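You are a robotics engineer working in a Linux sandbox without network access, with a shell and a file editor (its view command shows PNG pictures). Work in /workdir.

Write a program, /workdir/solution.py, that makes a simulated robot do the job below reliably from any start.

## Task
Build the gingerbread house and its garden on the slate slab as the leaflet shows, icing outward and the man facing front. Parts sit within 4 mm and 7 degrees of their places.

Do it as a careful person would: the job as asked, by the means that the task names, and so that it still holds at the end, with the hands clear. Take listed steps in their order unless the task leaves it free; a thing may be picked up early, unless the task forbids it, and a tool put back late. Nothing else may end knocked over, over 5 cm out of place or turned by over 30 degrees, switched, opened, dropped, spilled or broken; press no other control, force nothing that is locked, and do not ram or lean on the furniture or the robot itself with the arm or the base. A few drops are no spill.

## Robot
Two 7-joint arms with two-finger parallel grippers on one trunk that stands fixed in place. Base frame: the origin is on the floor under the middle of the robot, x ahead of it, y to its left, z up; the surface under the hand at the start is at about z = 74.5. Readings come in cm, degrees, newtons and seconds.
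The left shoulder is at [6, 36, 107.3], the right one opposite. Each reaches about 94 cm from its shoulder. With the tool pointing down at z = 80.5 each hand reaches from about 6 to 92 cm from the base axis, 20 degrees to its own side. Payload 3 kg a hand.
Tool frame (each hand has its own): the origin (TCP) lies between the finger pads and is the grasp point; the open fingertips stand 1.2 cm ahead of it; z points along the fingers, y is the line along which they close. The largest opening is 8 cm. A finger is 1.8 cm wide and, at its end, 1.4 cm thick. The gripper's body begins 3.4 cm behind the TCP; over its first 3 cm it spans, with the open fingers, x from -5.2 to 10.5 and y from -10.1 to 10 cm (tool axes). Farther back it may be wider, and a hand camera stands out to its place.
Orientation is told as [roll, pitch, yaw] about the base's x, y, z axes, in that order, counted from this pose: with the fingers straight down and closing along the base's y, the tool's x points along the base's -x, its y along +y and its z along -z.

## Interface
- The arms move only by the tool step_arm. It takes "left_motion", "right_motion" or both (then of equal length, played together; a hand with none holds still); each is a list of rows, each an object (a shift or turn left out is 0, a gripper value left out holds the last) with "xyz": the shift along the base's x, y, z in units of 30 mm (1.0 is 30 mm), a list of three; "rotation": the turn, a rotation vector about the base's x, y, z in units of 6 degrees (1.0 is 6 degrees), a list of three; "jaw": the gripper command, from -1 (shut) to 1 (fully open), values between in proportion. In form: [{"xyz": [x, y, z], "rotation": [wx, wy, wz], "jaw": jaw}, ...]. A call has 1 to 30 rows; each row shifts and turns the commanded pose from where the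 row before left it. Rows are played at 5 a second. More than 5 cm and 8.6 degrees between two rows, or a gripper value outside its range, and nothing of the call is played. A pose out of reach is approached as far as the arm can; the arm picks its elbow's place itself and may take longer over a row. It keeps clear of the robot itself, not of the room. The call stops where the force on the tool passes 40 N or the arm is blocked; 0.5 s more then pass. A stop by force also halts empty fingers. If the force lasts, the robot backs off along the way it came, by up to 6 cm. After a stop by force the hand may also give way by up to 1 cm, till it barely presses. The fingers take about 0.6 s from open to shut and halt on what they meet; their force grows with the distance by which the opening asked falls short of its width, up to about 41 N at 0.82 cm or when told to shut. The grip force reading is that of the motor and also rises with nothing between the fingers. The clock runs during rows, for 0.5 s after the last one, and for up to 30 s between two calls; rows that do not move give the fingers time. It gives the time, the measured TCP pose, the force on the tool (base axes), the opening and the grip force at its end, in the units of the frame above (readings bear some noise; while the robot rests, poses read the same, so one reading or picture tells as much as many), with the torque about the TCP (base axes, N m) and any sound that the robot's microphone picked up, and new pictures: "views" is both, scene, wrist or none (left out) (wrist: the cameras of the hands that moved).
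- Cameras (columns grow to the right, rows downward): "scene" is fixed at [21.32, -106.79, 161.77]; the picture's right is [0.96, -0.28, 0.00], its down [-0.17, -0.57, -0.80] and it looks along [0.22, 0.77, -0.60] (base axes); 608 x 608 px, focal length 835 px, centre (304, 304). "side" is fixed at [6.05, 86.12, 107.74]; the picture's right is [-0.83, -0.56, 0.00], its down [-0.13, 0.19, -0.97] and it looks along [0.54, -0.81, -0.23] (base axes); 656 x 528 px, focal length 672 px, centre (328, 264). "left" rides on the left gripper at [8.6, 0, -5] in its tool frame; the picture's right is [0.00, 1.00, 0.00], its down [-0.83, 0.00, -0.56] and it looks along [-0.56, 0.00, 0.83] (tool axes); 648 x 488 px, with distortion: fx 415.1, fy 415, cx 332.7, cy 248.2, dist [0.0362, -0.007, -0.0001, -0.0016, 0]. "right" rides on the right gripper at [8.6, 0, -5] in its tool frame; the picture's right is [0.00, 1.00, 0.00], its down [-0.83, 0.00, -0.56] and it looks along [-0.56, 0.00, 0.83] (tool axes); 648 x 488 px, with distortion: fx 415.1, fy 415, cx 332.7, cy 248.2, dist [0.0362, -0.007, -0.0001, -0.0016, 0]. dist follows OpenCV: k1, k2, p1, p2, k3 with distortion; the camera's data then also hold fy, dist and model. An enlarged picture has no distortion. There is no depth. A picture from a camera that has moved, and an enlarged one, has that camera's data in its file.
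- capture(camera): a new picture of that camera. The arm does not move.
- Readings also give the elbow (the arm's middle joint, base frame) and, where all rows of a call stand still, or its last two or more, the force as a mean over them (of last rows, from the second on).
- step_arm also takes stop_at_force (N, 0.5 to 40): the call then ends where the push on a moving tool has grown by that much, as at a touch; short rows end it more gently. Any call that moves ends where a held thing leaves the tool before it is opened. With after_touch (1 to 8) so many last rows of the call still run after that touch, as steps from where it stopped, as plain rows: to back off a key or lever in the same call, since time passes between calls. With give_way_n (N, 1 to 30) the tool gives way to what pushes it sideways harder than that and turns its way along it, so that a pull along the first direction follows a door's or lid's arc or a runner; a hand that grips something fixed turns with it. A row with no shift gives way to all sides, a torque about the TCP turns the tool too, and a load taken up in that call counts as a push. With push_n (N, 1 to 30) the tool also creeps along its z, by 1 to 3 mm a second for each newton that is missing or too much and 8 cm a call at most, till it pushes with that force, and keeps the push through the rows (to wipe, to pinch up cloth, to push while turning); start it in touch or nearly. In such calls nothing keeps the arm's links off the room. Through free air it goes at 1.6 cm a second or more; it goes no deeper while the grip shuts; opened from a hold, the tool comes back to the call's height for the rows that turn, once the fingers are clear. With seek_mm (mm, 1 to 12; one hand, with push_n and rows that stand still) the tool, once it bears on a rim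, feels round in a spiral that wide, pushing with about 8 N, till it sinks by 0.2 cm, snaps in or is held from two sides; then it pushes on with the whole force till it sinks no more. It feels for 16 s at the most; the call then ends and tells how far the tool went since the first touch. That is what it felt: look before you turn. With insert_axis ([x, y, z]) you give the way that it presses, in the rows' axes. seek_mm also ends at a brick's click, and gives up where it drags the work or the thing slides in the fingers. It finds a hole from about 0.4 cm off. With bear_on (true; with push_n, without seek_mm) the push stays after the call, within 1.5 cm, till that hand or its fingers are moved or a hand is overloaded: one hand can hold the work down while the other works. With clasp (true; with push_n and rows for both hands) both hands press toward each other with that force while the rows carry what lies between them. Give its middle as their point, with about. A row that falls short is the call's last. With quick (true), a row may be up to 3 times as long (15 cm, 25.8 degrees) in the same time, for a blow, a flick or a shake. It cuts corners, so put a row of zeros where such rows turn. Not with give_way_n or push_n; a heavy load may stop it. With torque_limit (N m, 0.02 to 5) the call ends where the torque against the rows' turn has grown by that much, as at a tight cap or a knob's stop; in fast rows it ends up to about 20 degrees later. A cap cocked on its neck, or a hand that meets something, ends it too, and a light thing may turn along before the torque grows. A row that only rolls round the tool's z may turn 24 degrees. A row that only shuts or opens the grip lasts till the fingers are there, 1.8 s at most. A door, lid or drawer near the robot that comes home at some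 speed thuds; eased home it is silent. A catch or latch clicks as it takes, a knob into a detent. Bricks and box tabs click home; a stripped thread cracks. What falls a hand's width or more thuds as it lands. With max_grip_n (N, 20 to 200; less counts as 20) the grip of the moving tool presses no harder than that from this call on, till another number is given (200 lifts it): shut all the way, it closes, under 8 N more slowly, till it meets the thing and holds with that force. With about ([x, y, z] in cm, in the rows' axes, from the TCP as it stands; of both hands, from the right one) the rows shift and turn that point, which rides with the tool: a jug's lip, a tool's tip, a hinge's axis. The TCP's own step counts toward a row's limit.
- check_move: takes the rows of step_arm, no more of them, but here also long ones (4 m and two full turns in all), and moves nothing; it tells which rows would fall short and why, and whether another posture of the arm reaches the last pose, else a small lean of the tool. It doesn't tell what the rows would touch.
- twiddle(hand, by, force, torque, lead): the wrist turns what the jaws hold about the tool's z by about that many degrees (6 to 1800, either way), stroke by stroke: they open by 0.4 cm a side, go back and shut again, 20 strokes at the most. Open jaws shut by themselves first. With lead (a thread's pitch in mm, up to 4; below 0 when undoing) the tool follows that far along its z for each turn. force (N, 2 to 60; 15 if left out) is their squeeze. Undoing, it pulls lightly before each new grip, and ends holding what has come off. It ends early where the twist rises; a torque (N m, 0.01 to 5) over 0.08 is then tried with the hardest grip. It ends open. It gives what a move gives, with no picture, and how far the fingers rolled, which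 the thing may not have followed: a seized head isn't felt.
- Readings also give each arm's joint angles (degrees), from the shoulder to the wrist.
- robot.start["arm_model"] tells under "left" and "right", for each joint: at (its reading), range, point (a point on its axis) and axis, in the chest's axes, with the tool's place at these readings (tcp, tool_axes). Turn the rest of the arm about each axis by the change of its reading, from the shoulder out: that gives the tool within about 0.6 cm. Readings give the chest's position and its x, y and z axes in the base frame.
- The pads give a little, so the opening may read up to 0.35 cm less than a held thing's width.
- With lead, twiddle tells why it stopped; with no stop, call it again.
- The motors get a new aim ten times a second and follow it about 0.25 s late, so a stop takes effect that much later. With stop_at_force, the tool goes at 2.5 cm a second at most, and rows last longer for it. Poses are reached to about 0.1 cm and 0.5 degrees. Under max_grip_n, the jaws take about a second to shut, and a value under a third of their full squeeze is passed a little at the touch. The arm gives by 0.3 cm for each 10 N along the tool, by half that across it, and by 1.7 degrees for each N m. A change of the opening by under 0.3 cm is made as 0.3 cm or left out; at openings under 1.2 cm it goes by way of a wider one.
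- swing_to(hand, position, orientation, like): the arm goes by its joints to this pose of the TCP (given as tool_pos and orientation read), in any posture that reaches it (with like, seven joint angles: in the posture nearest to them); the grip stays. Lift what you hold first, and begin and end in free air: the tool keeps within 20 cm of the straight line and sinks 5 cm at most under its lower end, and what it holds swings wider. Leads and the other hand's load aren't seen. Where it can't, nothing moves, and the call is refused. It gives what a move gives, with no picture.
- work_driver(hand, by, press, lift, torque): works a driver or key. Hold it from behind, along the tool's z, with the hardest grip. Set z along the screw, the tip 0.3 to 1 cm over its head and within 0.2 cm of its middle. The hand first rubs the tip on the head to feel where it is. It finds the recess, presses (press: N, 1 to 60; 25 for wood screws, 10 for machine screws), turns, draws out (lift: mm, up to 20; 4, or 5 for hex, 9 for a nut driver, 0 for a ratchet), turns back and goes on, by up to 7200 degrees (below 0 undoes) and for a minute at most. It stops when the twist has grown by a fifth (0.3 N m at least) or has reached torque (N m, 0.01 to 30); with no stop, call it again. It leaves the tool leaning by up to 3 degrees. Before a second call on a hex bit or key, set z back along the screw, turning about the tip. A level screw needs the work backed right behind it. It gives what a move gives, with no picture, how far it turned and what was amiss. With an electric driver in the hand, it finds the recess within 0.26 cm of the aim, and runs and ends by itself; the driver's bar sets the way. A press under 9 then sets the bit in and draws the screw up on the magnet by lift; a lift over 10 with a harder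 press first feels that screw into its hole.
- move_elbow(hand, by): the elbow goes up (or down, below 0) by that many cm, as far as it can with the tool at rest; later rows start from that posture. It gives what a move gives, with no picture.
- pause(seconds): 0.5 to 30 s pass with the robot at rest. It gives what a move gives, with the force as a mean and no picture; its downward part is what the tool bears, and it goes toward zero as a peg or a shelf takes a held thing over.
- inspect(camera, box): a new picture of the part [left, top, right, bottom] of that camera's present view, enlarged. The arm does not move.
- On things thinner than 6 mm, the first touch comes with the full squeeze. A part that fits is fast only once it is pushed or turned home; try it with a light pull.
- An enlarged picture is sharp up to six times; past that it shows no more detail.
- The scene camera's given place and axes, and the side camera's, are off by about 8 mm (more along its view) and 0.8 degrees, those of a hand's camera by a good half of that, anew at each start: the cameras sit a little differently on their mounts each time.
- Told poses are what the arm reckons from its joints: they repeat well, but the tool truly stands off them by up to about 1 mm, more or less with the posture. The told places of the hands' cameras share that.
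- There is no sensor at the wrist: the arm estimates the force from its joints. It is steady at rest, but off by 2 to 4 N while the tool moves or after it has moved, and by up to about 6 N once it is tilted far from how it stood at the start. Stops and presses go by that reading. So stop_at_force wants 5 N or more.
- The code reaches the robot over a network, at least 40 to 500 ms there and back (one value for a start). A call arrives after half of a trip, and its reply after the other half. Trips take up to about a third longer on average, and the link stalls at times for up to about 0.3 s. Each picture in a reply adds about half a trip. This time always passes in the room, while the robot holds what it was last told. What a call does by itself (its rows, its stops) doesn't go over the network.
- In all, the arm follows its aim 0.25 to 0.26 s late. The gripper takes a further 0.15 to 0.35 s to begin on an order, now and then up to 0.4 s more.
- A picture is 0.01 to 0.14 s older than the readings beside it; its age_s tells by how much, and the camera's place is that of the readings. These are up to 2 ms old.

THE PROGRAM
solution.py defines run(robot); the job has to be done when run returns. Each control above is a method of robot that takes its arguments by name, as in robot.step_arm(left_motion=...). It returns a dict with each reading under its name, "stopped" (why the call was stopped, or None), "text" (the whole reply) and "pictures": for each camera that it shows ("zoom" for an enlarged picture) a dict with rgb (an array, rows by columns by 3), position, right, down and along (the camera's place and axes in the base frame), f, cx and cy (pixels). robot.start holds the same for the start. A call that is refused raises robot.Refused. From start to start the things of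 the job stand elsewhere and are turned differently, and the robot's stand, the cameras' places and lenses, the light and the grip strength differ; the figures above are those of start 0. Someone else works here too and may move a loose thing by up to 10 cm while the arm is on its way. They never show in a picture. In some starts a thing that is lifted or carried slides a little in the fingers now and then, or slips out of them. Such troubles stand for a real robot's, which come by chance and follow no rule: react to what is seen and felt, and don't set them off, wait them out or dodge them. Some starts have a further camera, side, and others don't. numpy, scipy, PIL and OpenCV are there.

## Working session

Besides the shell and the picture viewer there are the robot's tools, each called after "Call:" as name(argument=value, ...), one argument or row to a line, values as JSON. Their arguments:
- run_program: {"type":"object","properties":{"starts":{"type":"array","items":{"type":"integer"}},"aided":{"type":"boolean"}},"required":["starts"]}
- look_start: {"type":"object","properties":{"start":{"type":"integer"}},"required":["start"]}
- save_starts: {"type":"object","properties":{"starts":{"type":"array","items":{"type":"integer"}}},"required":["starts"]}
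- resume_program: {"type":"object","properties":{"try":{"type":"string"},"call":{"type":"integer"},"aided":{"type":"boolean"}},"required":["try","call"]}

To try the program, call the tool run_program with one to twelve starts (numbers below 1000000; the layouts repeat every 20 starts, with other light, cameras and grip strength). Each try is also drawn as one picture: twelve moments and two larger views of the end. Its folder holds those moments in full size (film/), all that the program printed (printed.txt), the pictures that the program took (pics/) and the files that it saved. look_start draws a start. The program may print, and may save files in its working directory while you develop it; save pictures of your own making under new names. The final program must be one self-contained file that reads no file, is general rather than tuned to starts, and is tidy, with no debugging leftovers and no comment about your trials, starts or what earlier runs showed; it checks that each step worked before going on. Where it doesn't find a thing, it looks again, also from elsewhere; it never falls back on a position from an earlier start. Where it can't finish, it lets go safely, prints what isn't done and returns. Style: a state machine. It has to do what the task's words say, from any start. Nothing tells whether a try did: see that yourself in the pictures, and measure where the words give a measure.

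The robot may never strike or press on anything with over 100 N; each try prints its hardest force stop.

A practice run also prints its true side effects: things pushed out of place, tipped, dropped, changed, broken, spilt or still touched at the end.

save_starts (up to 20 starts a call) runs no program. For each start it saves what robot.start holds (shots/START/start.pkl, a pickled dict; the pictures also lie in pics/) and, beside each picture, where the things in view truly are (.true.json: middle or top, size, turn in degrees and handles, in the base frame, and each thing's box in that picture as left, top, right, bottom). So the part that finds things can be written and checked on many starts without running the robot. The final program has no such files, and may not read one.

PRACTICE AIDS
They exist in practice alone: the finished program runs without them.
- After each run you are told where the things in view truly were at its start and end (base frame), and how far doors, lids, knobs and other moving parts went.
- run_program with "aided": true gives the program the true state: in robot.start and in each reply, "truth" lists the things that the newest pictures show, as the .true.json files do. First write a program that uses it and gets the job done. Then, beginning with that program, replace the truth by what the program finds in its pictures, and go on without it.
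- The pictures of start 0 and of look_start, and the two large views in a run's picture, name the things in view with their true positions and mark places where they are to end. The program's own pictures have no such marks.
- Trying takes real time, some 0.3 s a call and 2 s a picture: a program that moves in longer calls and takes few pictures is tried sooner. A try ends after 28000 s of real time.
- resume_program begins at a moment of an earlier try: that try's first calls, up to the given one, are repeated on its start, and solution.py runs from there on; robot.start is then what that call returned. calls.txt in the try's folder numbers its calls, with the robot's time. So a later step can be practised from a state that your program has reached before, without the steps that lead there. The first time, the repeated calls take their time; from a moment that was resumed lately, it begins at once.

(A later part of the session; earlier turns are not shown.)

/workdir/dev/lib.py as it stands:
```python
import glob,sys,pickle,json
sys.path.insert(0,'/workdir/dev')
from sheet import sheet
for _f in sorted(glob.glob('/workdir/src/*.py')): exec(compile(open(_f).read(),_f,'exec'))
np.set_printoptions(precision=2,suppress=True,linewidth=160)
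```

```bash
cd /workdir; cat src/f_plan.py
```

```text
# ---------------------------------------------------------------- planning

PICK_TILT, PLACE_TILT = 60.0, 50.0
STAND_OFF = 13.0
LINK_ROOM = 2.5
BOARD_CLEARANCE = TABLE_HEIGHT + 1.8
# Ways out from among the things: the shift and the turn for each cm of height.
STRAIGHT_UP = np.r_[UP, 0, 0, 0]
SLANTWISE = STRAIGHT_UP + np.random.default_rng(0).normal(size=(40, 6)) * (0.3, 0.3, 0, 1.5, 1.5, 0)

# Grips across a plate's edges: the middle (x, z), the closing line's angle from x, and the width.
EDGE_GRIPS = {"wall": [(x, 3.0, 90, 6.0) for x in (-5.55, -2.5, 0, 2.5, 5.55)],
              "door gable": [(side * 3.8, 2.4, 0, 4.8) for side in (-1, 1)] + [(0, 7.8, 90, 6.8)]
              + [(side * 5.85, 3.52, 90, 7.05) for side in (-1, 1)],
              "plain gable": [(side * 5.85, 3.52, 90, 7.05) for side in (-1, 1)],
              "short tree": [(0, 3.0, 90, 6.0), (0, 0.5, 0, 5.6), (0, 2.7, 0, 4.6), (0, 4.6, 0, 3.6)],
              "tall tree": [(0, 0.5, 0, 5.6), (0, 2.7, 0, 4.6), (0, 4.6, 0, 3.6)],
              "man": [(0, 3.95, 0, 4.88), (0, 5.5, 0, 2.2), (0, 0.25, 0, 3.8)],
              "fence": [(0, 1.3, 0, 6.4), (0, 2.0, 0, 6.4)] + [(x, 1.7, 90, 3.4) for x in (-0.8, 0.8)]}
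# Ways to set the pads on a grip's middle, with a cost: deep, by their tips, by their corners, and a little aslant.
EDGE_HOLDS = [(turn("x", roll) @ shift(aside, 0, -back), cost + abs(roll) / 8) for roll in (0, -7, 7)
              for aside, back, cost in ((0, 0, 0), (0, 0.35, 0.15), (0, 0.65, 0.6), (0, 0.95, 1.2), (0, 1.05, 2.0),
                                        (0.5, 0.92, 1.7), (-0.5, 0.92, 1.7), (0.5, 1.04, 2.4), (-0.5, 1.04, 2.4))]
KNOB_HOLDS = [(shift(z=-back), cost) for back, cost in ((0.6, 0), (0.85, 0.3), (1.1, 0.9))]


def skins(things):
    return np.concatenate([apply(thing.pose, thing.shape.skin) for thing in things] + [np.zeros((0, 3))])


def opening_for(width, play):
    return round(min(width + play, FULL_OPENING), 1)


@dataclass(eq=False)
class Grip:
    """The tool's pose in a part's frame, the width between the pads, and how poor a hold it is."""
    kind: str
    pose: np.ndarray
    width: float
    cost: float = 0.0

    def resembles(self, other):
        return (np.abs(self.pose - other.pose) < (0.3, 0.3, 0.3, 0.9)).all()

    @cached_property
    def fits(self):
        """Whether the fingers get there, and meet the part first where they are meant to."""
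        skin = SHAPES[self.kind].skin
        way_in = np.array([self.pose @ shift(z=-back) for back in (0, 1.5, 3)])
        return (room(finger_solids(round(self.width + 0.4, 1)), self.pose, skin, 0.2) > 0
                and room(finger_solids(opening_for(self.width, GRASP_PLAY)), way_in, skin, 0.3).min() > 0.2)


def grip_centres(kind):
    """Poses whose y is a line to close along, with the width there, a cost, and the ways to set the pads on it."""
    body = SHAPES[kind].solids[0]
    if kind == "stick":
        for y in (0, -3, 3):
            yield shift(y=y) @ turn("z", 90), 1.0, abs(y) / 2, [(shift(z=-0.8), 0)]
        return
    pad = np.mgrid[-0.8:0.81:0.2, -0.8:0.81:0.2].reshape(2, -1).T
    for point in np.mgrid[-5.6:5.7:0.8, -6.6:11:0.6].reshape(2, -1).T:
        depth = -outline_distance(body.outline, np.r_[[point], pad + point])
        if (depth > 0).mean() > 0.35 and depth[0] < 2.1:
            cost = 2 * (depth <= 0).mean() + abs(point[0]) / 4 + 0.5 * max(0, 1.8 - depth[0]) + 2 * (kind == "roof")
            centre = body.pose @ shift(*point, (body.low + body.high) / 2) @ inverse(FACING)
            yield centre, THICKNESS, cost, [(shift(z=-0.25), 0)]
    for x, z, angle, width in EDGE_GRIPS.get(kind, []):
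        yield shift(x, 0, z) @ turn("y", angle) @ turn("z", 90), width, 1.8 + abs(x) / 4, EDGE_HOLDS
    if kind == "roof":
        for y in (0, -3.5, 3.5):
            yield shift(0, y, THICKNESS / 2) @ turn("z", 90), 7.2, 1.8 + abs(y) / 4, EDGE_HOLDS
        for angle in (0, 90):
            yield shift(z=THICKNESS + 0.8) @ turn("z", angle), 1.7, 0, KNOB_HOLDS


@lru_cache(maxsize=None)
def grips(kind):
    """All grips that keep the hand's body off the part itself."""
    shape, found = SHAPES[kind], []
    points = np.r_[shape.solids[0].corners, few(shape.skin, 100)]
    rounds = np.array([turn("y", angle) @ turn("z", flip) @ FINGERS_DOWN
                       for angle in range(0, 360, 15) for flip in (0, 180)])
    for centre, width, cost, holds in grip_centres(kind):
        for hold, extra in holds:
            poses = centre @ rounds @ hold
            found += [Grip(kind, pose, width, cost + extra + 2.5 * (0.4 - spare))
                      for pose, spare in zip(poses, room(HAND_BODY, poses, points, 0.4)) if spare > 0.25]
    return found


def equivalents(kind, pose):
    """The poses in which a part looks the same."""
    if kind == "stick":
        return [pose @ turn("z", flip) @ turn("y", roll) for flip in (0, 180) for roll in range(0, 360, 15)]
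    return [pose, pose @ turn("z", 180)] if kind in ("roof", "short tree", "tall tree", "fence") else [pose]


def slant(tools, limit):
    """A cost for how far the tool is from pointing down; steep beyond the limit, and soon infinite."""
    tilts = np.degrees(np.arccos(np.clip(-tools[..., 2, 2], -1, 1)))
    return np.where(tilts < limit + 14, tilts ** 2 / 2500 + np.maximum(tilts - limit, 0) / 2.5, np.inf)


def floor_under(part):
    return min(lowest(part.shape.solids, part.pose), TABLE_HEIGHT + BOARD_THICKNESS + 0.3)


def crowding(tool, width, play, points, floor, slack=0.0):
    """A cost for how little room the hand has, shut at this pose and open on its way there; infinite for none."""
    def too_tight():
        return fingers + slack <= 0.07 or body + slack <= 0.3

    way_in = np.array([tool @ shift(z=-back) for back in (0.0, 1.5, APPROACH)])
    opened, shut = (finger_solids(opening_for(width, extra)) for extra in (play, 0))
    body, fingers = lowest(HAND_BODY, tool) - BOARD_CLEARANCE + 0.8, lowest(opened, tool) - floor
    if not too_tight():
        body = min(body, room(HAND_BODY, way_in, points, 1.2).min())
    if not too_tight():
        fingers = min(fingers, room(opened, way_in, points, 0.4).min(), room(shut, tool, points, 0.4))
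    return np.inf if too_tight() else 2.5 * (1.2 - body) + 3 * (0.4 - fingers)


def posture(arm, tool, around):
    """Joint angles that reach the pose with the arm clear of the points, or None."""
    joints = arm.chain.solve(tool)
    return joints if joints is not None and arm.chain.link_room(joints, around) > LINK_ROOM else None


def strain(arm, tool, rise, around):
    """A cost for how near the arm is to its limits at this pose and above it; infinite where it cannot get there."""
    cost = 0.0
    for pose in (tool, moved(tool, rise * UP), tool @ shift(z=-APPROACH)):
        joints = posture(arm, pose, around)
        failures = sum(np.less(gap(pose, dead_end), (3, 20)).all() for dead_end in arm.dead_ends)
        if joints is None or failures > 1:
            return np.inf
        cost = max(cost, max(AT_EASE - arm.chain.ease(joints), 0) / 8 + abs(joints[2]) / 100 + 2 * failures)
    return cost


def arm_gap(arm, joints, other, other_joints):
    (a, a_radii), (b, b_radii) = arm.chain.spheres(joints), other.chain.spheres(other_joints)
    return (np.linalg.norm(a[:, None] - b, axis=2) - a_radii[:, None] - b_radii).min()


@dataclass
class Plan:
    """A hand and its grip; where the part goes to, and how far above that it is let go."""
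    cost: float = np.inf
    arm: Arm = None
    grip: Grip = None
    goal: np.ndarray = None
    drop: float = 0.0

    def __bool__(self):
        return bool(self.cost < np.inf)

    def plus(self, cost):
        return replace(self, cost=self.cost + cost)


def cheapest(plans):
    return min(plans, key=lambda plan: plan.cost, default=Plan())


class Planner:
    """Chooses hands and grips for one part among the other things, and avoids grips that have failed."""

    def __init__(self, arms, part, target, rise, others, failures):
        self.arms, self.part, self.rise, self.others = arms, part, rise, others
        self.goals = equivalents(part.kind, target)
        self.around = skins(others)
        self.at_part, self.at_target = (self.around[np.linalg.norm(self.around - pose[:3, 3], axis=1) < 30]
                                        for pose in (part.pose, target))
        self.grips = grips(part.kind)
        self.poses = np.array([grip.pose for grip in self.grips])
        self.costs = np.array([grip.cost + 1.5 * sum(map(grip.resembles, failures)) for grip in self.grips])
        self.pick_slants = slant(part.pose @ self.poses, PICK_TILT)
        self.place_slants = np.min([slant(goal @ self.poses, PLACE_TILT) for goal in self.goals], axis=0)
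        self.floor = floor_under(part)
        self.fitting, self.setting = lru_cache(None)(self.fitting), lru_cache(None)(self.setting)

    def taking(self, index):
        """A plan for each hand that can take the part where it lies with the grip of this number."""
        grip = self.grips[index]
        tool = self.part.pose @ grip.pose
        cost = crowding(tool, grip.width, GRASP_PLAY, self.at_part, self.floor)
        if cost == np.inf or not grip.fits:
            return []
        cost += self.costs[index] + self.pick_slants[index]
        plans = [Plan(cost + np.linalg.norm(tool[:3, 3] - arm.chain.shoulder) / 60, arm, grip) for arm in self.arms]
        return list(filter(None, (plan.plus(strain(plan.arm, tool, 3, self.around)) for plan in plans)))

    def fitting(self, grip, slack=0.0):
        """Plans for how a hand with this grip has room at the part's place."""
        def plan(goal, drop):
            tool = moved(goal @ grip.pose, drop * UP)
            cost = crowding(tool, grip.width, RELEASE_PLAY, self.at_target, 0, slack) + 2.5 * drop
            return Plan(cost, None, grip, goal, drop)

        slants = slant(np.array(self.goals) @ grip.pose, PLACE_TILT + 40 * slack)
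        plans = [cheapest(plan(self.goals[i], drop) for drop in (0.05, 0.35)).plus(slants[i])
                 for i in np.argsort(slants)[:6] if slants[i] < np.inf]
        return list(filter(None, plans))

    def setting(self, arm, grip, slack=0.0):
        """The best way for this hand and grip to set the part in its place."""
        return cheapest(replace(plan, arm=arm).plus(strain(arm, plan.goal @ grip.pose, self.rise, self.around))
                        for plan in self.fitting(grip, slack))

    def transfer(self):
        """The best plan by which one hand takes the part and sets it in."""
        best, bounds = Plan(), self.costs + self.pick_slants + self.place_slants
        for index in np.argsort(bounds):
            if bounds[index] + 0.6 >= best.cost:
                break
            best = cheapest([best] + [self.setting(plan.arm, plan.grip).plus(plan.cost) for plan in self.taking(index)])
        return best

    @cached_property
    def takings(self):
        """All plans to take the part, the best first."""
        plans = [plan for index in np.flatnonzero(self.pick_slants < np.inf) for plan in self.taking(index)]
        return sorted(plans, key=lambda plan: plan.cost)

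    def fetch(self):
        """The best plan to take the part, only to put it down again."""
        return cheapest(self.takings)

    def relay(self):
        """The best plan to take the part such that the other hand can take it over and set it in."""
        tried, plans = [], []
        for plan in self.takings:
            if not any(plan.arm is earlier.arm and plan.grip.resembles(earlier.grip) for earlier in tried):
                tried.append(plan)
                plans += filter(None, [plan.plus(self.handover(plan.arm, plan.grip).cost)])
            if len(plans) == 8 or len(tried) == 40:
                break
        return cheapest(plans)

    def handover(self, giver, held, meeting=None):
        """The best plan for the other hand to take the part over; its goal is where the hands meet."""
        taker = next(arm for arm in self.arms if arm is not giver)
        skin = few(hand_skin(opening_for(held.width, RELEASE_PLAY)), 700)
        skin = np.concatenate([apply(held.pose @ shift(z=-back), skin) for back in (0, 5)])
        options, bounds = [], self.costs + self.place_slants
        apart = self.poses[:, :3, 2] @ held.pose[:3, 2] < 0.4
        for index in (i for i in np.argsort(bounds) if apart[i] and bounds[i] < np.inf):
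            grip = self.grips[index]
            way_in = np.array([grip.pose @ shift(z=-back) for back in (0, 4, 8)])
            if len(options) < 40 and self.fitting(grip, 0.0) and grip.fits:
                spare = room(HAND_BODY + finger_solids(opening_for(grip.width, GRASP_PLAY)), way_in, skin, 2.0).min()
                if spare > 0.6 and self.setting(taker, grip):
                    options.append(self.setting(taker, grip).plus(self.costs[index] + 2 - spare))
        for plan in sorted(options, key=lambda plan: plan.cost)[:12]:
            for pose in self.meetings(giver, held, plan.grip) if meeting is None else [meeting]:
                if self.can_meet(pose, (giver, held), (taker, plan.grip)):
                    return replace(plan, goal=pose)
        return Plan()

    def meetings(self, giver, held, grip):
        """Poses of the part in which both hands come slantwise from above, each from its own side."""
        a, b = held.pose[:3, 2], grip.pose[:3, 2]
        up, across = -unit(a + b), unit(b - a) * giver.chain.outward
        level = inverse(frame(np.cross(across, up), across, up, self.part.shape.middle))
        middle = self.goals[0][:3, 3]
        for height, ahead, aside, yaw in product((11, 17, 24), (0, 8), (0, -14, 14), (0, -35, 35, -70, 70)):
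            yield shift(middle[0] + ahead, aside, TABLE_HEIGHT + height) @ turn("z", yaw) @ level

    def can_meet(self, pose, *hands):
        """Whether both hands reach the part there, with room around them and between the arms."""
        postures = []
        for arm, grip in hands:
            tools = np.array([pose @ grip.pose @ shift(z=-back) for back in (0, STAND_OFF)])
            postures.append([posture(arm, tool, self.around) for tool in tools])
            if (any(joints is None for joints in postures[-1]) or lowest(HAND_BODY, tools[0]) < BOARD_CLEARANCE + 1.5
                    or room(HAND_BODY + finger_solids(FULL_OPENING), tools, self.around, 2).min() < 2):
                return False
        return (room(self.part.shape.solids, pose, self.around, 2) >= 2
                and all(arm_gap(hands[0][0], postures[0][i], hands[1][0], postures[1][1 - i]) > 3.5 for i in (0, 1)))


def grounded(part, around):
    """The part as it comes to lie on the table, a board or the slab; None where the ground is not flat."""
    pose, solids = part.pose, part.shape.solids
    if part.kind in PLATES:
        normal = pose[:3, 1] * np.sign(pose[2, 1])
        tilt = unit(np.cross(normal, UP)) * np.degrees(np.arccos(min(normal[2], 1)))
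        pose = shift(*part.middle) @ twist(np.r_[0, 0, 0, tilt]) @ shift(*-part.middle) @ pose
    for ground in TABLE_HEIGHT + np.array([0, BOARD_THICKNESS, SLAB_THICKNESS]):
        laid = moved(pose, (ground - lowest(solids, pose)) * UP)
        if ground < lowest(solids, part.pose) + 0.4 and room(solids, moved(laid, 0.3 * UP), around, 0.3) > 0.2:
            return part.at(laid)
    return None


def is_in_the_open(part, arms, around):
    """Whether a hand can take the part with room to spare."""
    options, floor = grips(part.kind), floor_under(part)
    tools = part.pose @ np.array([grip.pose for grip in options])
    for index in np.flatnonzero(slant(tools, 21) < np.inf):
        grip, tool = options[index], tools[index]
        if (crowding(tool, grip.width, GRASP_PLAY, around, floor) < 1.2 and grip.fits
                and any(strain(arm, tool, 3, around) < 2 for arm in arms)):
            return True
    return False


def presses(part, arms, around):
    """Plans to set the shut fingers on top of the part, the best first."""
    spots = part.shape.spots[part.shape.colour]
    points = apply(part.pose, spots[spots[:, 1] @ part.pose[2, :3] > 0.6, 0])
    points = points[np.argsort(np.linalg.norm(points - part.middle, axis=1))]
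    plans = []
    for point, yaw, tilt in product(points[::1 + len(points) // 7], range(0, 360, 20), (0, 25, -25, 45, -45, 58, -58)):
        tool = shift(*point) @ turn("yz", (tilt, yaw)) @ FINGERS_DOWN @ shift(z=-1.2)
        tool = moved(tool, (point[2] - lowest(finger_solids(0), tool)) * UP)
        cost = crowding(tool, 0, 0, around, TABLE_HEIGHT) + slant(tool, 90) + np.linalg.norm(point - part.middle) / 2
        if cost < np.inf:
            grip = Grip(part.kind, inverse(part.pose) @ tool, 0)
            plans += filter(None, [Plan(cost + strain(arm, tool, 0, around), arm, grip) for arm in arms])
    return sorted(plans, key=lambda plan: plan.cost)


def dragging(part, arms, slab, others):
    """A plan to draw a lying part, under the shut fingers, by the shortest way to where it can be taken."""
    around, solids = skins(others), part.shape.solids
    around = around[np.linalg.norm(around - part.middle, axis=1) < 35]
    plans = [] if part.kind in PLATES and abs(part.pose[2, 1]) < 0.2 else presses(part, arms, around)
    least_room = min(room(solids, moved(part.pose, 0.2 * UP), around, 0.2), 0.15) - 0.1
    foremost = min(apply(inverse(slab.pose), part.middle)[1], -8)
    moves = product((3, 5, 8, 12), range(0, 360, 30), (0, 30, -30, 60, -60, 90, -90)) if plans else []
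    for distance, way, yaw in sorted(moves, key=lambda move: move[0] + abs(move[2]) / 15):
        step = np.r_[distance * turn("z", way)[:3, 0], yaw * UP]
        poses = np.array([advanced(shift(*part.middle), share * step) @ shift(*-part.middle) @ part.pose
                          for share in np.linspace(0, 1, 2 + int(distance + abs(yaw) / 15))[1:]])
        if (apply(inverse(slab.pose), part.middle + step[:3])[1] < foremost
                or room(solids, shift(z=0.2) @ poses, around, 0.2).min() < least_room):
            continue
        end = grounded(part.at(poses[-1]), around)
        for plan in plans[:60] if end and is_in_the_open(end, arms, around) else []:
            tools = poses @ plan.grip.pose
            if (all(crowding(tool, 0, 0, around, TABLE_HEIGHT) < 2.5 for tool in tools[::-1])
                    and is_steady(plan.arm, part.pose @ plan.grip.pose, tools[-1], around)):
                return replace(plan, goal=poses[-1])
    return Plan()


def is_steady(arm, start, end, around):
    """Whether the arm gets from one pose to the other in a straight line without a change of its posture."""
    first = arm.chain.solve(start)
    last = arm.chain.follow(end, first)
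    return (arm.chain.ease(last) > JOINT_MARGIN and np.abs(last - first).max() < 110
            and arm.chain.clears_column(last) and arm.chain.link_room(last, around) > LINK_ROOM)


def way_out(part, others):
    """The direction in which the part comes free most easily."""
    ways = [UP] + [unit((x, y, 1)) for x, y in arc(0, 0, 1, count=6)]
    around = skins(others)
    spare = [room(part.shape.solids, np.array([moved(part.pose, way * far) for far in (1, 2, 3, 4)]), around, 0.3).sum()
             for way in ways]
    return ways[0 if spare[0] > max(spare) - 1.0 else np.argmax(spare)]


def stations(arm, other, centre, others, directions):
    """Those of the camera's distances, azimuths and elevations that are within reach and clear."""
    around = skins(others)
    for direction in directions:
        tool = looking(centre, *direction)
        joints = posture(arm, tool, around)
        if (joints is not None and tool[0, 3] > 18 and arm_gap(arm, joints, other, other.joints) > 5
                and room(HAND_BODY + finger_solids(FULL_OPENING), tool, around, 4) >= 4):
            yield tool, joints


def viewpoints(arm, other, thing, others, descent):
    """Tool poses from which the arm's camera sees the thing well, now and after a descent; the best first."""
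    spots = np.concatenate([few(spots, 60 if colour == thing.shape.colour else 12)
                            for colour, spots in thing.shape.spots.items() if colour != "bare"])
    points, normals = apply(thing.pose, spots[:, 0]), spots[:, 1] @ thing.pose[:3, :3].T
    standing, centre = blockers_for(thing, others), thing.middle - descent / 2 * UP

    def visibility(eye, lower):
        sight = unit(eye - points + lower)
        shown = np.clip((sight * normals).sum(1), 0, 0.7)
        for solid, pose in standing + [(solid, moved(pose, -lower)) for solid, pose in other.solids()]:
            shown[solid.hides(apply(inverse(pose), points - lower + 0.3 * sight), apply(inverse(pose), eye))] = 0
        return shown.mean()

    found, other_sight = [], unit((other.pose @ CAMERA_PLACE)[:3, 3] - thing.middle)
    for tool, joints in stations(arm, other, centre, others + [thing],
                                 product((28, 36), range(0, 360, 20), (25, 40, 55, 75))):
        eye = (tool @ CAMERA_PLACE)[:3, 3]
        effort = np.linalg.norm(eye - centre) / 200 + np.abs(joints - arm.joints).max() / 800
        sameness = 0.3 * (unit(eye - centre) @ other_sight) ** 2 if other.held else 0
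        found.append((min(visibility(eye, lower * UP) for lower in {0, descent}) * (1 - effort - sameness), tool))
    return [tool for _, tool in sorted(found, key=lambda option: -option[0])]


def routes(arm, other, goal, others, floor):
    """Clear ways to the goal, the lowest first: up to one pose, by the joints to another, and down."""
    around = skins(others)
    load = [(HAND_BODY + finger_solids(round(arm.opening, 1)), np.eye(4))]
    load += [(arm.held.shape.solids, arm.in_hand)] if arm.held else []
    least_gap = min(1.5, arm_gap(arm, arm.joints, other, other.joints) - 0.5)

    def spare(tool):
        return min(room(solids, tool @ pose, around, 2.5) for solids, pose in load)

    def clear(tool, joints):
        return (all(lowest(solids, tool @ pose) > floor + 2 for solids, pose in load) and spare(tool) >= 2.5
                and arm_gap(arm, joints, other, other.joints) > least_gap
                and arm.chain.link_room(joints, around) > LINK_ROOM)

    def climb(foot, seed, way):
        least_room, least_ease = min(spare(foot), 0.8) - 0.1, min(arm.chain.ease(seed), 3)
        for height in (0, 3, 6, 10, 14, 19, 25) if way is STRAIGHT_UP else (1.5, 3, 4.5, 6, 8, 10, 12, 14, 17, 20):
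            tool = advanced(foot, height * way)
            joints = arm.chain.follow(tool, seed) if height else seed
            if height and (arm.chain.ease(joints) < least_ease or np.abs(joints - seed).max() > 45
                           or way is not STRAIGHT_UP and spare(tool) < least_room):
                return
            if clear(tool, joints):
                yield height, tool, joints
            seed = joints

    def ladder(foot, seed):
        rungs = []
        for way in [STRAIGHT_UP, *SLANTWISE]:
            top = max((tool[2, 3] for _, tool, _ in rungs), default=0)
            if top > TABLE_HEIGHT + 19:
                break
            rungs += [rung for rung in climb(foot, seed, way) if rung[1][2, 3] > top]
        return rungs

    final = arm.chain.solve(goal)
    if final is None or arm_gap(arm, final, other, other.joints) < 3:
        return
    for (_, start, first), (_, end, last) in sorted(product(ladder(arm.aim, arm.joints), ladder(goal, final)),
                                                    key=lambda pair: pair[0][0] + pair[1][0]):
        count = int(gap(start, end)[0] / 2 + np.abs(last - first).max() / 10) + 1
        if all(clear(arm.chain.forward(joints)[0], joints) for joints in np.linspace(first, last, count + 2)[1:-1]):
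            yield start, end, last


def free_spots(arm, slab, others):
    """Tool poses that have the held part just above the table or a board; open places that both arms reach first."""
    around, part = skins(others), arm.held
    load = [(HAND_BODY + finger_solids(FULL_OPENING), np.eye(4)), (part.shape.solids, arm.in_hand)]
    spots = []
    for x, y in product(range(-9, 21, 2), range(-39, 40, 3)):
        point = slab.middle + (x, y, 0)
        distances = np.linalg.norm(around[:, :2] - point[:2], axis=1)
        ground = around[distances < 1, 2].max(initial=TABLE_HEIGHT)
        if ground < TABLE_HEIGHT + BOARD_THICKNESS + 0.2:
            edge, tall = (distances[around[:, 2] > ground + height].min(initial=15) for height in (0.3, 4))
            far_reach = np.linalg.norm(np.abs(point[:2]) + np.abs(arm.chain.shoulder[:2]) * (-1, 1))
            spots.append((min(edge, 6) + 0.4 * tall - max(far_reach - 66, 0) / 1.5, np.r_[point[:2], ground]))
    for (_, spot), yaw in product(sorted(spots, key=lambda spot: -spot[0]), (0, 45, -45, 90, -90)):
        tool = shift(*spot) @ turn("z", yaw) @ shift(*-part.middle) @ arm.pose
        tool = moved(tool, UP * (spot[2] + 1.6 - min(lowest(solids, tool @ pose) for solids, pose in load)))
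        if (all(room(solids, tool @ pose, around, 1.5) >= 1.5 for solids, pose in load)
                and strain(arm, tool, 2, around) < 2):
            yield moved(tool, 1.5 * UP)
```

```bash
cd /workdir; cat dev/tools.py dev/trace.py dev/show.py; ls runs | tail -8; ls runs/024_start58; sed -n 1,5p runs/024_start58/trace.txt
```

```text
from lib import *
import time
NAMES={'slate slab':'slab','gingerbread wall':'wall','gingerbread door gable':'door gable','gingerbread plain gable':'plain gable','short biscuit tree':'short tree','tall biscuit tree':'tall tree','gingerbread roof':'roof','gingerbread man':'man','chocolate biscuit fence':'fence','candy stick':'stick'}
def true_things(truth):
    out=[]
    for t in truth:
        k=NAMES.get(t['name'])
        if not k: continue
        z={'slab':75.9,'stick':t['centre'][2]}.get(k,75.3)
        out.append(Thing(k,shift(*t['centre'][:2],z)@turn('z',t['yaw']+(90 if k=='stick' else 0)*0)))
    return out
class FakeArm(Arm):
    def __init__(s,pose,opening,mount=np.eye(4)): s.pose,s.opening,s.mount=pose,opening,mount
def view_of(l,mount=np.eye(4),cast=np.array([.08,.07])):
    arms={s:FakeArm(l['poses'][s],l['openings'][s],mount) for s in l['poses']}
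    own=arms[l['side']]
    hands=[(s,own.pose) for s in finger_solids(round(own.opening,2))]+[x for s,a in arms.items() if a is not own for x in a.solids()]
    return View(l['pic'],own.camera_pose(l['pic']),hands,cast)
def overlay(view,things,k=1,others=True):
    im=cv2.resize(view.rgb.astype('u1'),None,fx=k,fy=k,interpolation=cv2.INTER_CUBIC)
    for t in things:
        bl=[s for o in things if o is not t and o.kind!='slab' for s in o.solids()] if others else []
        c,o,_=visible_edges(t.shape,t.pose,view,bl)
        for p,oo in zip((view.project(apply(t.pose,t.shape.edges[c,0]))+.5)*k-.5,o):
            cv2.circle(im,tuple(np.round(p*16).astype(int)),14 if k<2 else 20,(0,255,255) if oo else (255,0,255),-1,cv2.LINE_AA,4)
    return im
def crop(im,view,thing,k=1,pad=15):
    p=view.project(apply(thing.pose,thing.shape.skin))*k
    a=np.maximum(p.min(0)-pad,0).astype(int); b=(p.max(0)+pad).astype(int)
    return im[a[1]:b[1],a[0]:b[0]]
def old_log(path):
    out={}
    for l in pickle.load(open(path,'rb')):
        def P(p,R): T=np.eye(4); T[:3,:3]=R; T[:3,3]=p; return T
        o='left' if l[1]=='right' else 'right'
        d=dict(tag=l[0],side=l[1],pic=l[4],poses={l[1]:P(l[2],l[3])},openings={l[1]:8.0})
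        if len(l)>5: d['poses'][o]=P(l[5],l[6]); d['openings']={'left':l[7],'right':l[8]}
        out[l[0]]=d
    return out
def start_data(i):
    s=pickle.load(open(f'/workdir/shots/{i}/start.pkl','rb')); T={}
    for f in sorted(glob.glob(f'/workdir/shots/{i}/pics/*.true.json')):
        for t in json.load(open(f))['things']: T.setdefault((t['name'],tuple(t['centre'])),t)
    class R: start=s
    arms={k:Arm(R,k) for k in SIDES}
    L=[dict(tag='start',side=k,pic=s['pictures'][k],poses={k:a.pose for k,a in arms.items()},openings={k:8.0 for k in arms}) for k in arms]
    return s,list(T.values()),L
PAL={'brown':(200,100,20),'green':(0,220,0),'red':(255,0,0),'yellow':(255,255,0),'grey':(80,80,120),'white':(255,255,255)}
def classes(v):
    im=np.zeros(v.rgb.shape)
    for k in('grey','brown','green','yellow','red','white'):
        a=v.colours[k][...,None]; im=im*(1-a)+a*PAL[k]
    return im.astype('u1')
class Try:
    def __init__(s,name):
        s.dir=glob.glob(f'/workdir/runs/{name}*')[0]; s.log=pickle.load(open(s.dir+'/log.pkl','rb'))
        s.files=[f for f in sorted(glob.glob(s.dir+'/pics/*.png'),key=lambda f:int(f.split('/')[-1].split('_')[0])) if not f.split('/')[-1].startswith('000_')]
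        s.files=s.files[len(s.files)-len(s.log['views']):]
    def view(s,i,pose=None):
        d=s.log['views'][i]; rgb=cv2.imread(s.files[i])[...,::-1]
        pic=dict(rgb=rgb,f=d['focal'][0],fy=d['focal'][1],cx=d['centre'][0]+.5,cy=d['centre'][1]+.5,dist=d['dist'])
        o='left' if d['side']=='right' else 'right'
        hands=[(x,d['poses'][d['side']]) for x in finger_solids(round(d['openings'][d['side']],2))]+FakeArm(d['poses'][o],d['openings'][o]).solids()
        v=View(pic,d['pose'] if pose is None else pose,hands,d['cast']); v.index=i; return v
    def fit(s,n):
        f=s.log['fits'][n]; return f,[s.view(i,p) for i,p in f['views']],[Thing(k,p) for k,p in f['others']]
    def show(s,n,k=1):
        f,V,O=s.fit(n); T=[Thing(f['kind'],f['result'])] if 'kind' in f else [Thing(*x) for x in f['found']]
        ims=[]
        for v in V:
            im=cv2.resize(v.rgb.astype('u1'),None,fx=k,fy=k,interpolation=cv2.INTER_CUBIC)
            for t in T:
                c,o,_=visible_edges(t.shape,t.pose,v,blockers_for(t,O))
                for p,oo in zip((v.project(apply(t.pose,t.shape.edges[c,0]))+.5)*k-.5,o):
                    cv2.circle(im,tuple(np.round(p*16).astype(int)),16,(0,255,255) if oo else (255,0,255),-1,cv2.LINE_AA,4)
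            ims.append(im)
        return ims
    def builder(s,call,name):
        st=pickle.load(open(f"/workdir/shots/{int(s.dir.split('start')[-1].split('_')[0])%20}/start.pkl",'rb'))
        class R: start=st
        B=Builder(R); S=[x for x in s.log['states'] if x['call']==call and x['name']==name][0]
        B.slab=Thing('slab',S['slab']); B.parts=[Thing(*x) for x in S['parts']]; B.fixtures=[Thing(*x) for x in S['fixtures'] if 'rails' not in x[0]]
        if len(B.fixtures)==1:
            k=[i for i,f in enumerate(s.log['fits']) if len(f.get('kinds',[]))==13][0]; f=s.log['fits'][k]
            B.fixtures+=[board_under(b,[Thing(*x) for x in f['found']],[]) for b in BOARDS]
        v=[d for d in s.log['views'] if d['call']<=call][-1]
        for a,d in zip(B.arms,S['arms']):
            a.mount,a.cast,a.aim=d['mount'],d['cast'],d['aim']; a.pose=d.get('pose',a.aim)
            a.joints=d['joints'] if 'joints' in d else a.chain.follow(a.aim,v['joints'][a.side]); a.opening=d.get('opening',v['openings'][a.side])
            if d.get('held') is not None: a.held=B.parts[d['held']]; a.in_hand=d['in_hand']
        B.step=B.steps[S['step']] if S.get('step') is not None else next((x for x in B.steps if not B.placed(x)),None)
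        if S.get('part') is not None: B.part=B.parts[S['part']]
        return B
def arms_of(start):
    st=pickle.load(open(f"/workdir/shots/{start%20}/start.pkl",'rb'))
    class R: start=st
    return [Arm(R,k) for k in SIDES]
def planner_of(R,n):
    p=R.log['plans'][n]
    return Planner(arms_of(int(R.dir.split('start')[-1].split('_')[0])),Thing(*p['part']),p['goal'],p['rise'],[Thing(*x) for x in p['others']],[])


# ======== dev only
import pickle, time, sys, traceback, builtins
np.set_printoptions(precision=2, suppress=True, linewidth=200)
_T = open('trace.txt', 'w'); _LOG = dict(views=[], fits=[]); _B = []; _t0 = time.time()
def T(*a): builtins.print(*a, file=_T, flush=True)
def print(*a):
    T('>>', *a)
    if 'Trouble' in str(a[0]): a = (f'[{_B[-1]}]',) + a
    if 'is in its place' not in str(a[0]): builtins.print(*a)
_photo = Workshop.photo
def photo(self, arm, box=None):
    v = _photo(self, arm, box); v.index = len(_LOG['views'])
    _LOG['views'].append(dict(side=arm.side, box=box, pose=v.pose, focal=v.focal, centre=v.centre, dist=v.distortion, cast=v.cast,
        poses={a.side: a.pose for a in self.arms}, openings={a.side: a.opening for a in self.arms}, joints={a.side: a.joints for a in self.arms}, state=_B[-1] if _B else '',
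        mounts={a.side: a.mount for a in self.arms}, call=self.robot.n))
    return v
Workshop.photo = photo
def _note(thing, S, views, others, extra, **k):
    T(f'   fit#{len(_LOG["fits"])} {thing.kind} v{[v.index for v in views]} agree {S.agreement:.2f} seen {S.seen:.0f}', *extra)
    _LOG['fits'].append(dict(kind=thing.kind, pose=thing.pose, result=S.thing.pose, merit=S.merit, views=[(v.index, v.pose) for v in views], others=[(t.kind, t.pose) for t in others if t is not thing], **k))
_refine = refine
def refine(thing, views, others, spread):
    S = _refine(thing, views, others, spread)
    if sys._getframe(1).f_code.co_name != 'identify':
        _note(thing, S, views, others, [np.r_[S.thing.middle - thing.middle, difference(thing.pose, S.thing.pose)[3:]]], spread=spread)
    return S
_held = refine_held
def refine_held(part, views, others, hand):
    S = _held(part, views, others, hand)
    _note(part, S, views, others, ['tool', untwist(inverse(hand) @ S.thing.pose @ inverse(part.pose) @ hand)], hand=hand)
    return S
_identify = identify
def identify(kinds, guesses, views, known, *a):
    t = time.time(); F = _identify(kinds, guesses, views, known, *a)
    if kinds:
        T(f'   identify#{len(_LOG["fits"])} v{[v.index for v in views]} {len(F)}/{len(kinds)} {time.time()-t:.0f}s', '; '.join(f'{x.kind} {x.middle.round(1)} up {x.pose[2, :3].round(2)}' for x in F) if len(kinds) < 9 else '')
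        _LOG['fits'].append(dict(kinds=list(kinds), views=[(v.index, v.pose) for v in views], others=[(t.kind, t.pose) for t in known], found=[(t.kind, t.pose) for t in F]))
    return F
def _tl(P): return round(np.degrees(np.arccos(np.clip(-P[2, 2], -1, 1))))
def _wrapplan(name):
    f = getattr(Planner, name)
    def g(self, *a):
        t = time.time(); P = f(self, *a)
        if sys._getframe(1).f_code.co_name in ('decide', 'present', 'carry', 'align'):
            if P: T('  ', name, P.arm.side, P.grip.pose[:3, 3], 'w', P.grip.width, 'tilt', _tl(self.part.pose @ P.grip.pose), P.goal is not None and _tl(P.goal @ P.grip.pose), 'drop', P.drop, 'cost', round(float(P.cost), 1), f'{time.time()-t:.0f}s')
            else: T('  ', name, 'NO PLAN', f'{time.time()-t:.0f}s')
            _LOG.setdefault('plans', []).append(dict(name=name, part=(self.part.kind, self.part.pose), goal=self.goals[0], rise=self.rise, others=[(t.kind, t.pose) for t in self.others], ok=bool(P), grip=P.grip and (P.grip.pose, P.grip.width), view=len(_LOG['views'])))
        return P
    setattr(Planner, name, g)
for _n in ('transfer', 'fetch', 'relay', 'handover', 'setting'): _wrapplan(_n)
_dragging = dragging
def dragging(part, *a):
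    t = time.time(); P = _dragging(part, *a)
    T('   dragging', P and (P.arm.side, 'tilt', _tl(part.pose @ P.grip.pose), part.at(P.goal).middle - part.middle, difference(part.pose, P.goal)[5]), f'{time.time()-t:.0f}s')
    return P
_finish = Arm.finish
def finish(self, reply, aim):
    _LOG['clock'] = reply['clock']
    extra = [l for l in reply['text'].split('\n') if 'heard' in l.lower()]
    if reply['stopped'] or extra: T('   STOP', self.side, (reply['stopped'] or '')[:90], extra, reply[self.side + '_ft_force'], 'left to go', aim[:3, 3] - reply[self.side + '_tool_pos'], 'w', reply[self.side + '_grip_width'])
    try: return _finish(self, reply, aim)
    finally:
        d = gap(self.pose, aim)
        if not reply['stopped'] and (d[0] > .25 or d[1] > 1.2): T('   SHORT', self.side, np.round(d, 2), self.joints, reply['text'][:150].replace('\n', ' ') if 'short' in reply['text'] else '')
        if np.abs(reply[self.side + '_ft_force']).max() > 6.5 and not reply['stopped']: T('   force', self.side, reply[self.side + '_ft_force'])
Arm.finish = finish
_jaws = Arm.set_jaws
def set_jaws(self, opening):
    _jaws(self, opening)
    if opening == 0: T('   closed', self.opening)
Arm.set_jaws = set_jaws
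class _Robot:
    def __init__(s, r): s.r = r; s.n = 0; s.start = r.start; s.Refused = r.Refused
    def __getattr__(s, k):
        def call(**a):
            s.n += 1
            try:
                r = getattr(s.r, k)(**a)
                if r.get('truth') and r.get('pictures'): _LOG.setdefault('truth', {})[len(_LOG['views'])] = r['truth']
                return r
            except s.r.Refused as e:
                T('   REFUSED', k, str(e)[:200]); raise
        return call
def _wrap(name):
    f = getattr(Builder, name)
    def g(self):
        _B.append(name); T(f'{name} [{self.step.name if self.step else ""}] call {self.robot.n} t {_LOG.get("clock")} real {time.time()-_t0:.0f}')
        _LOG.setdefault('states', []).append(dict(name=name, call=self.robot.n, slab=self.slab and self.slab.pose, parts=[(t.kind, t.pose) for t in self.parts], fixtures=[(t.kind, t.pose) for t in self.fixtures],
            step=self.step and self.steps.index(self.step), part=self.parts.index(self.part) if self.part in self.parts else None, view=len(_LOG["views"]),
            arms=[dict(mount=a.mount, cast=a.cast, aim=a.aim, pose=a.pose, joints=a.joints, opening=a.opening, held=a.held and self.parts.index(a.held), in_hand=a.in_hand) for a in self.arms]))
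        if name == 'choose': pickle.dump(_LOG, open('log.pkl', 'wb'))
        return f(self)
    g.__name__ = name; setattr(Builder, name, g)
_names = list(Builder.__dict__)
for _n in _names[_names.index('find_slab'):]:
    if not _n.startswith('_'): _wrap(_n)
def _prepare(b): pass
def run(robot):
    b = Builder(_Robot(robot))
    try: _prepare(b); b.run()
    except Exception: T(traceback.format_exc()); raise
    finally:
        T('mounts', [untwist(a.mount) for a in b.arms], 'casts', [a.cast for a in b.arms], 'slab', b.slab and untwist(b.slab.pose))
        pickle.dump(_LOG, open('log.pkl', 'wb'))
from tools import *
# show.py RUN cols scale f12 v13 ...
R=Try(sys.argv[1]); ims=[];lab=[]
for a in sys.argv[4:]:
    x=R.show(int(a[1:])) if a[0]=='f' else [R.view(int(a[1:])).rgb.astype('u1')]
    ims+=x; lab+=[a]*len(x)
sheet(ims,'/tmp/s.png',int(sys.argv[2]),lab,float(sys.argv[3]))
020_start43
021_start37
022_start37
023_start17
024_start52
024_start55
024_start56
024_start58
calls.txt
film
film.png
log.pkl
pics
printed.txt
solution.py
trace.txt
find_slab [] call 0 t None real 0
   identify#0 v[0] 1/1 1s slab [53.9 -6.5 76.2] up [-0.01 -0.01  1.  ]
calibrate [] call 6 t 9.9 real 9
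   fit#1 slab v[1] agree 0.67 seen 819 [ 0.84  0.27  0.49  0.43 -0.27  0.09]
   fit#2 slab v[2] agree 0.68 seen 576 [ 0.78 -0.17  0.77  0.19 -0.32  0.04]
```

```bash
cd /workdir; grep -n "" runs/024_start58/trace.txt | awk -F: '$1>0' | wc -l; grep -n "man\|stick\|fence" runs/024_start58/trace.txt | cut -c1-200 | head -80
```

```text
621
55:   fit#38 man v[20, 21, 22, 23] agree 0.83 seen 33 [ 0.04 -0.04  0.01 -0.28  1.23 -0.02]
56:   fit#39 man v[20, 21, 22, 23] agree 0.70 seen 33 [ 0.04 -0.04  0.01 -0.28  1.23 -0.01]
63:   fit#46 fence v[20, 21, 22, 23] agree 0.00 seen 0 [0. 0. 0. 0. 0. 0.]
64:   fit#47 stick v[20, 21, 22, 23] agree 0.58 seen 126 [-0.09  0.07 -0.05 -0.36 -0.06  0.73]
241:locate [candy stick] call 341 t 639.0 real 752
243:   fit#133 stick v[103] agree 0.53 seen 122 [-0.04 -0.35 -0.09 -0.22 -0.84  0.03]
244:decide [candy stick] call 344 t 644.4 real 758
246:reach [candy stick] call 344 t 644.4 real 759
247:   fit#134 stick v[104] agree 0.67 seen 106 [ 0.09 -0.07  0.   -0.05 -0.   -0.02]
248:grasp [candy stick] call 347 t 649.3 real 762
249:   fit#135 stick v[105] agree 0.60 seen 100 [-0.05  0.    0.01  0.09  0.01  0.02]
251:lift [candy stick] call 351 t 653.5 real 768
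252:carry [candy stick] call 352 t 658.5 real 770
256:   fit#138 stick v[106, 108] agree 0.46 seen 158 tool [ 0.32  0.03 -0.16 -0.16  0.31  0.18]
257:align [candy stick] call 361 t 675.4 real 794
261:   fit#141 stick v[109, 111] agree 0.46 seen 163 tool [ 0.34 -0.03  0.01 -0.14  0.08 -0.13]
262:align [candy stick] call 365 t 678.7 real 800
266:   fit#144 stick v[112, 114] agree 0.43 seen 166 tool [ 0.26 -0.01  0.01 -0.13 -0.24  0.23]
267:align [candy stick] call 369 t 682.0 real 806
268:insert [candy stick] call 370 t 685.2 real 807
271:   fit#147 stick v[115, 117] agree 0.51 seen 163 tool [ 0.21  0.02  0.02 -0.09 -0.27 -0.09]
272:release [candy stick] call 376 t 690.4 real 819
273:check [candy stick] call 378 t 696.7 real 826
276:   fit#150 stick v[118, 120] agree 0.55 seen 168 [ 0.15  0.04  0.07 -0.02 -0.24  0.27]
277:>> The candy stick is in its place.
278:choose [candy stick] call 381 t 696.7 real 829
354:   fit#185 stick v[151, 152, 153, 154] agree 0.46 seen 158 [-0.1  -0.04 -0.01  0.04 -0.03 -0.02]
359:   fit#190 man v[151, 152, 153, 154] agree 0.71 seen 49 [ 0.04 -0.05  0.05  0.15  1.03  1.07]
360:   fit#191 man v[151, 152, 153, 154] agree 0.71 seen 49 [ 0.04 -0.05  0.05  0.15  1.03  1.07]
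361:   fit#192 fence v[151, 152, 153, 154] agree 0.00 seen 0 [0. 0. 0. 0. 0. 0.]
419:locate [man] call 581 t 1084.6 real 1319
421:   fit#220 man v[182] agree 0.70 seen 139 [-0.13 -0.13  0.09  0.22  0.34 -0.22]
422:   fit#221 man v[182] agree 0.55 seen 88 [-0.2  -0.15  0.13  0.12  0.72 -0.15]
423:decide [man] call 587 t 1095.3 real 1329
425:reach [man] call 587 t 1095.3 real 1330
426:   fit#222 man v[183] agree 0.67 seen 52 [ 0.19  0.02  0.04  0.34 -0.03  0.35]
427:grasp [man] call 591 t 1103.9 real 1336
428:   fit#223 man v[184] agree 0.71 seen 54 [-0.03 -0.   -0.01  0.05 -0.04  0.07]
430:lift [man] call 595 t 1108.2 real 1343
431:carry [man] call 596 t 1113.3 real 1346
435:   fit#226 man v[185, 187] agree 0.59 seen 152 tool [-0.22  0.07  0.06 -0.16  1.08 -0.92]
436:align [man] call 612 t 1146.3 real 1405
437:insert [man] call 613 t 1149.5 real 1408
441:   fit#229 man v[188, 190] agree 0.60 seen 150 tool [-0.04 -0.04 -0.07  0.13 -0.02  0.13]
444:   fit#232 man v[191, 193] agree 0.53 seen 126 tool [ 0.05 -0.02  0.05  0.08  0.13  0.14]
445:release [man] call 624 t 1159.8 real 1447
446:check [man] call 626 t 1166.6 real 1460
449:   fit#235 man v[194, 196] agree 0.60 seen 176 [-0.03  0.01  0.16 -0.19  0.15 -0.47]
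450:>> The man is in its place.
451:choose [man] call 629 t 1166.6 real 1463
452:locate [fence] call 629 t 1166.6 real 1463
454:   fit#237 fence v[198] agree 0.90 seen 88 [-0.01 -0.19  0.02  0.37 -0.22  0.46]
455:decide [fence] call 634 t 1175.7 real 1471
457:reach [fence] call 634 t 1175.7 real 1483
458:   fit#238 fence v[199] agree 0.77 seen 51 [ 0.04  0.18  0.02  0.11  0.27 -0.46]
459:grasp [fence] call 637 t 1192.6 real 1495
460:   fit#239 fence v[200] agree 0.73 seen 46 [ 0.01 -0.01 -0.01 -0.01  0.11  0.22]
462:lift [fence] call 641 t 1196.7 real 1501
463:carry [fence] call 642 t 1201.6 real 1505
464:put_down [fence] call 642 t 1201.6 real 1505
466:search [fence] call 655 t 1236.1 real 1566
471:   fit#244 stick v[201, 202, 203, 204] agree 0.31 seen 86 [-0.04 -0.1  -0.41 -0.11  1.35 -0.65]
474:   fit#247 man v[201, 202, 203, 204] agree 0.60 seen 364 [ 0.05 -0.06 -0.04  0.25 -0.12 -0.4 ]
475:   fit#248 man v[201, 202, 203, 204] agree 0.29 seen 318 [ 0.05 -0.06 -0.05  0.41 -0.11 -0.32]
476:   fit#249 fence v[201, 202, 203, 204] agree 0.78 seen 335 [-0.02 -0.06  0.02 -0.63 -0.33 -0.18]
477:choose [fence] call 673 t 1271.5 real 1597
478:locate [fence] call 673 t 1271.5 real 1597
480:   fit#251 fence v[206] agree 0.86 seen 104 [ 0.03 -0.04 -0.02 -0.01 -0.5  -0.1 ]
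481:decide [fence] call 676 t 1277.0 real 1605
483:reach [fence] call 676 t 1277.0 real 1620
484:   fit#252 fence v[207] agree 0.85 seen 104 [ 0.06 -0.07  0.01 -0.09  0.08  0.11]
485:grasp [fence] call 680 t 1295.5 real 1632
486:   fit#253 fence v[208] agree 0.88 seen 70 [-0.07 -0.03  0.   -0.13  0.1   0.08]
488:lift [fence] call 684 t 1299.8 real 1638
489:carry [fence] call 685 t 1304.7 real 1641
493:   fit#256 fence v[209, 211] agree 0.80 seen 152 tool [ 0.   -0.05  0.05  0.   -0.26 -0.17]
494:align [fence] call 697 t 1329.6 real 1681
495:insert [fence] call 698 t 1332.9 real 1684
498:   fit#259 fence v[212, 214] agree 0.87 seen 125 tool [ 0.04 -0.    0.   -0.17 -0.07 -0.15]
499:release [fence] call 704 t 1338.3 real 1694
```

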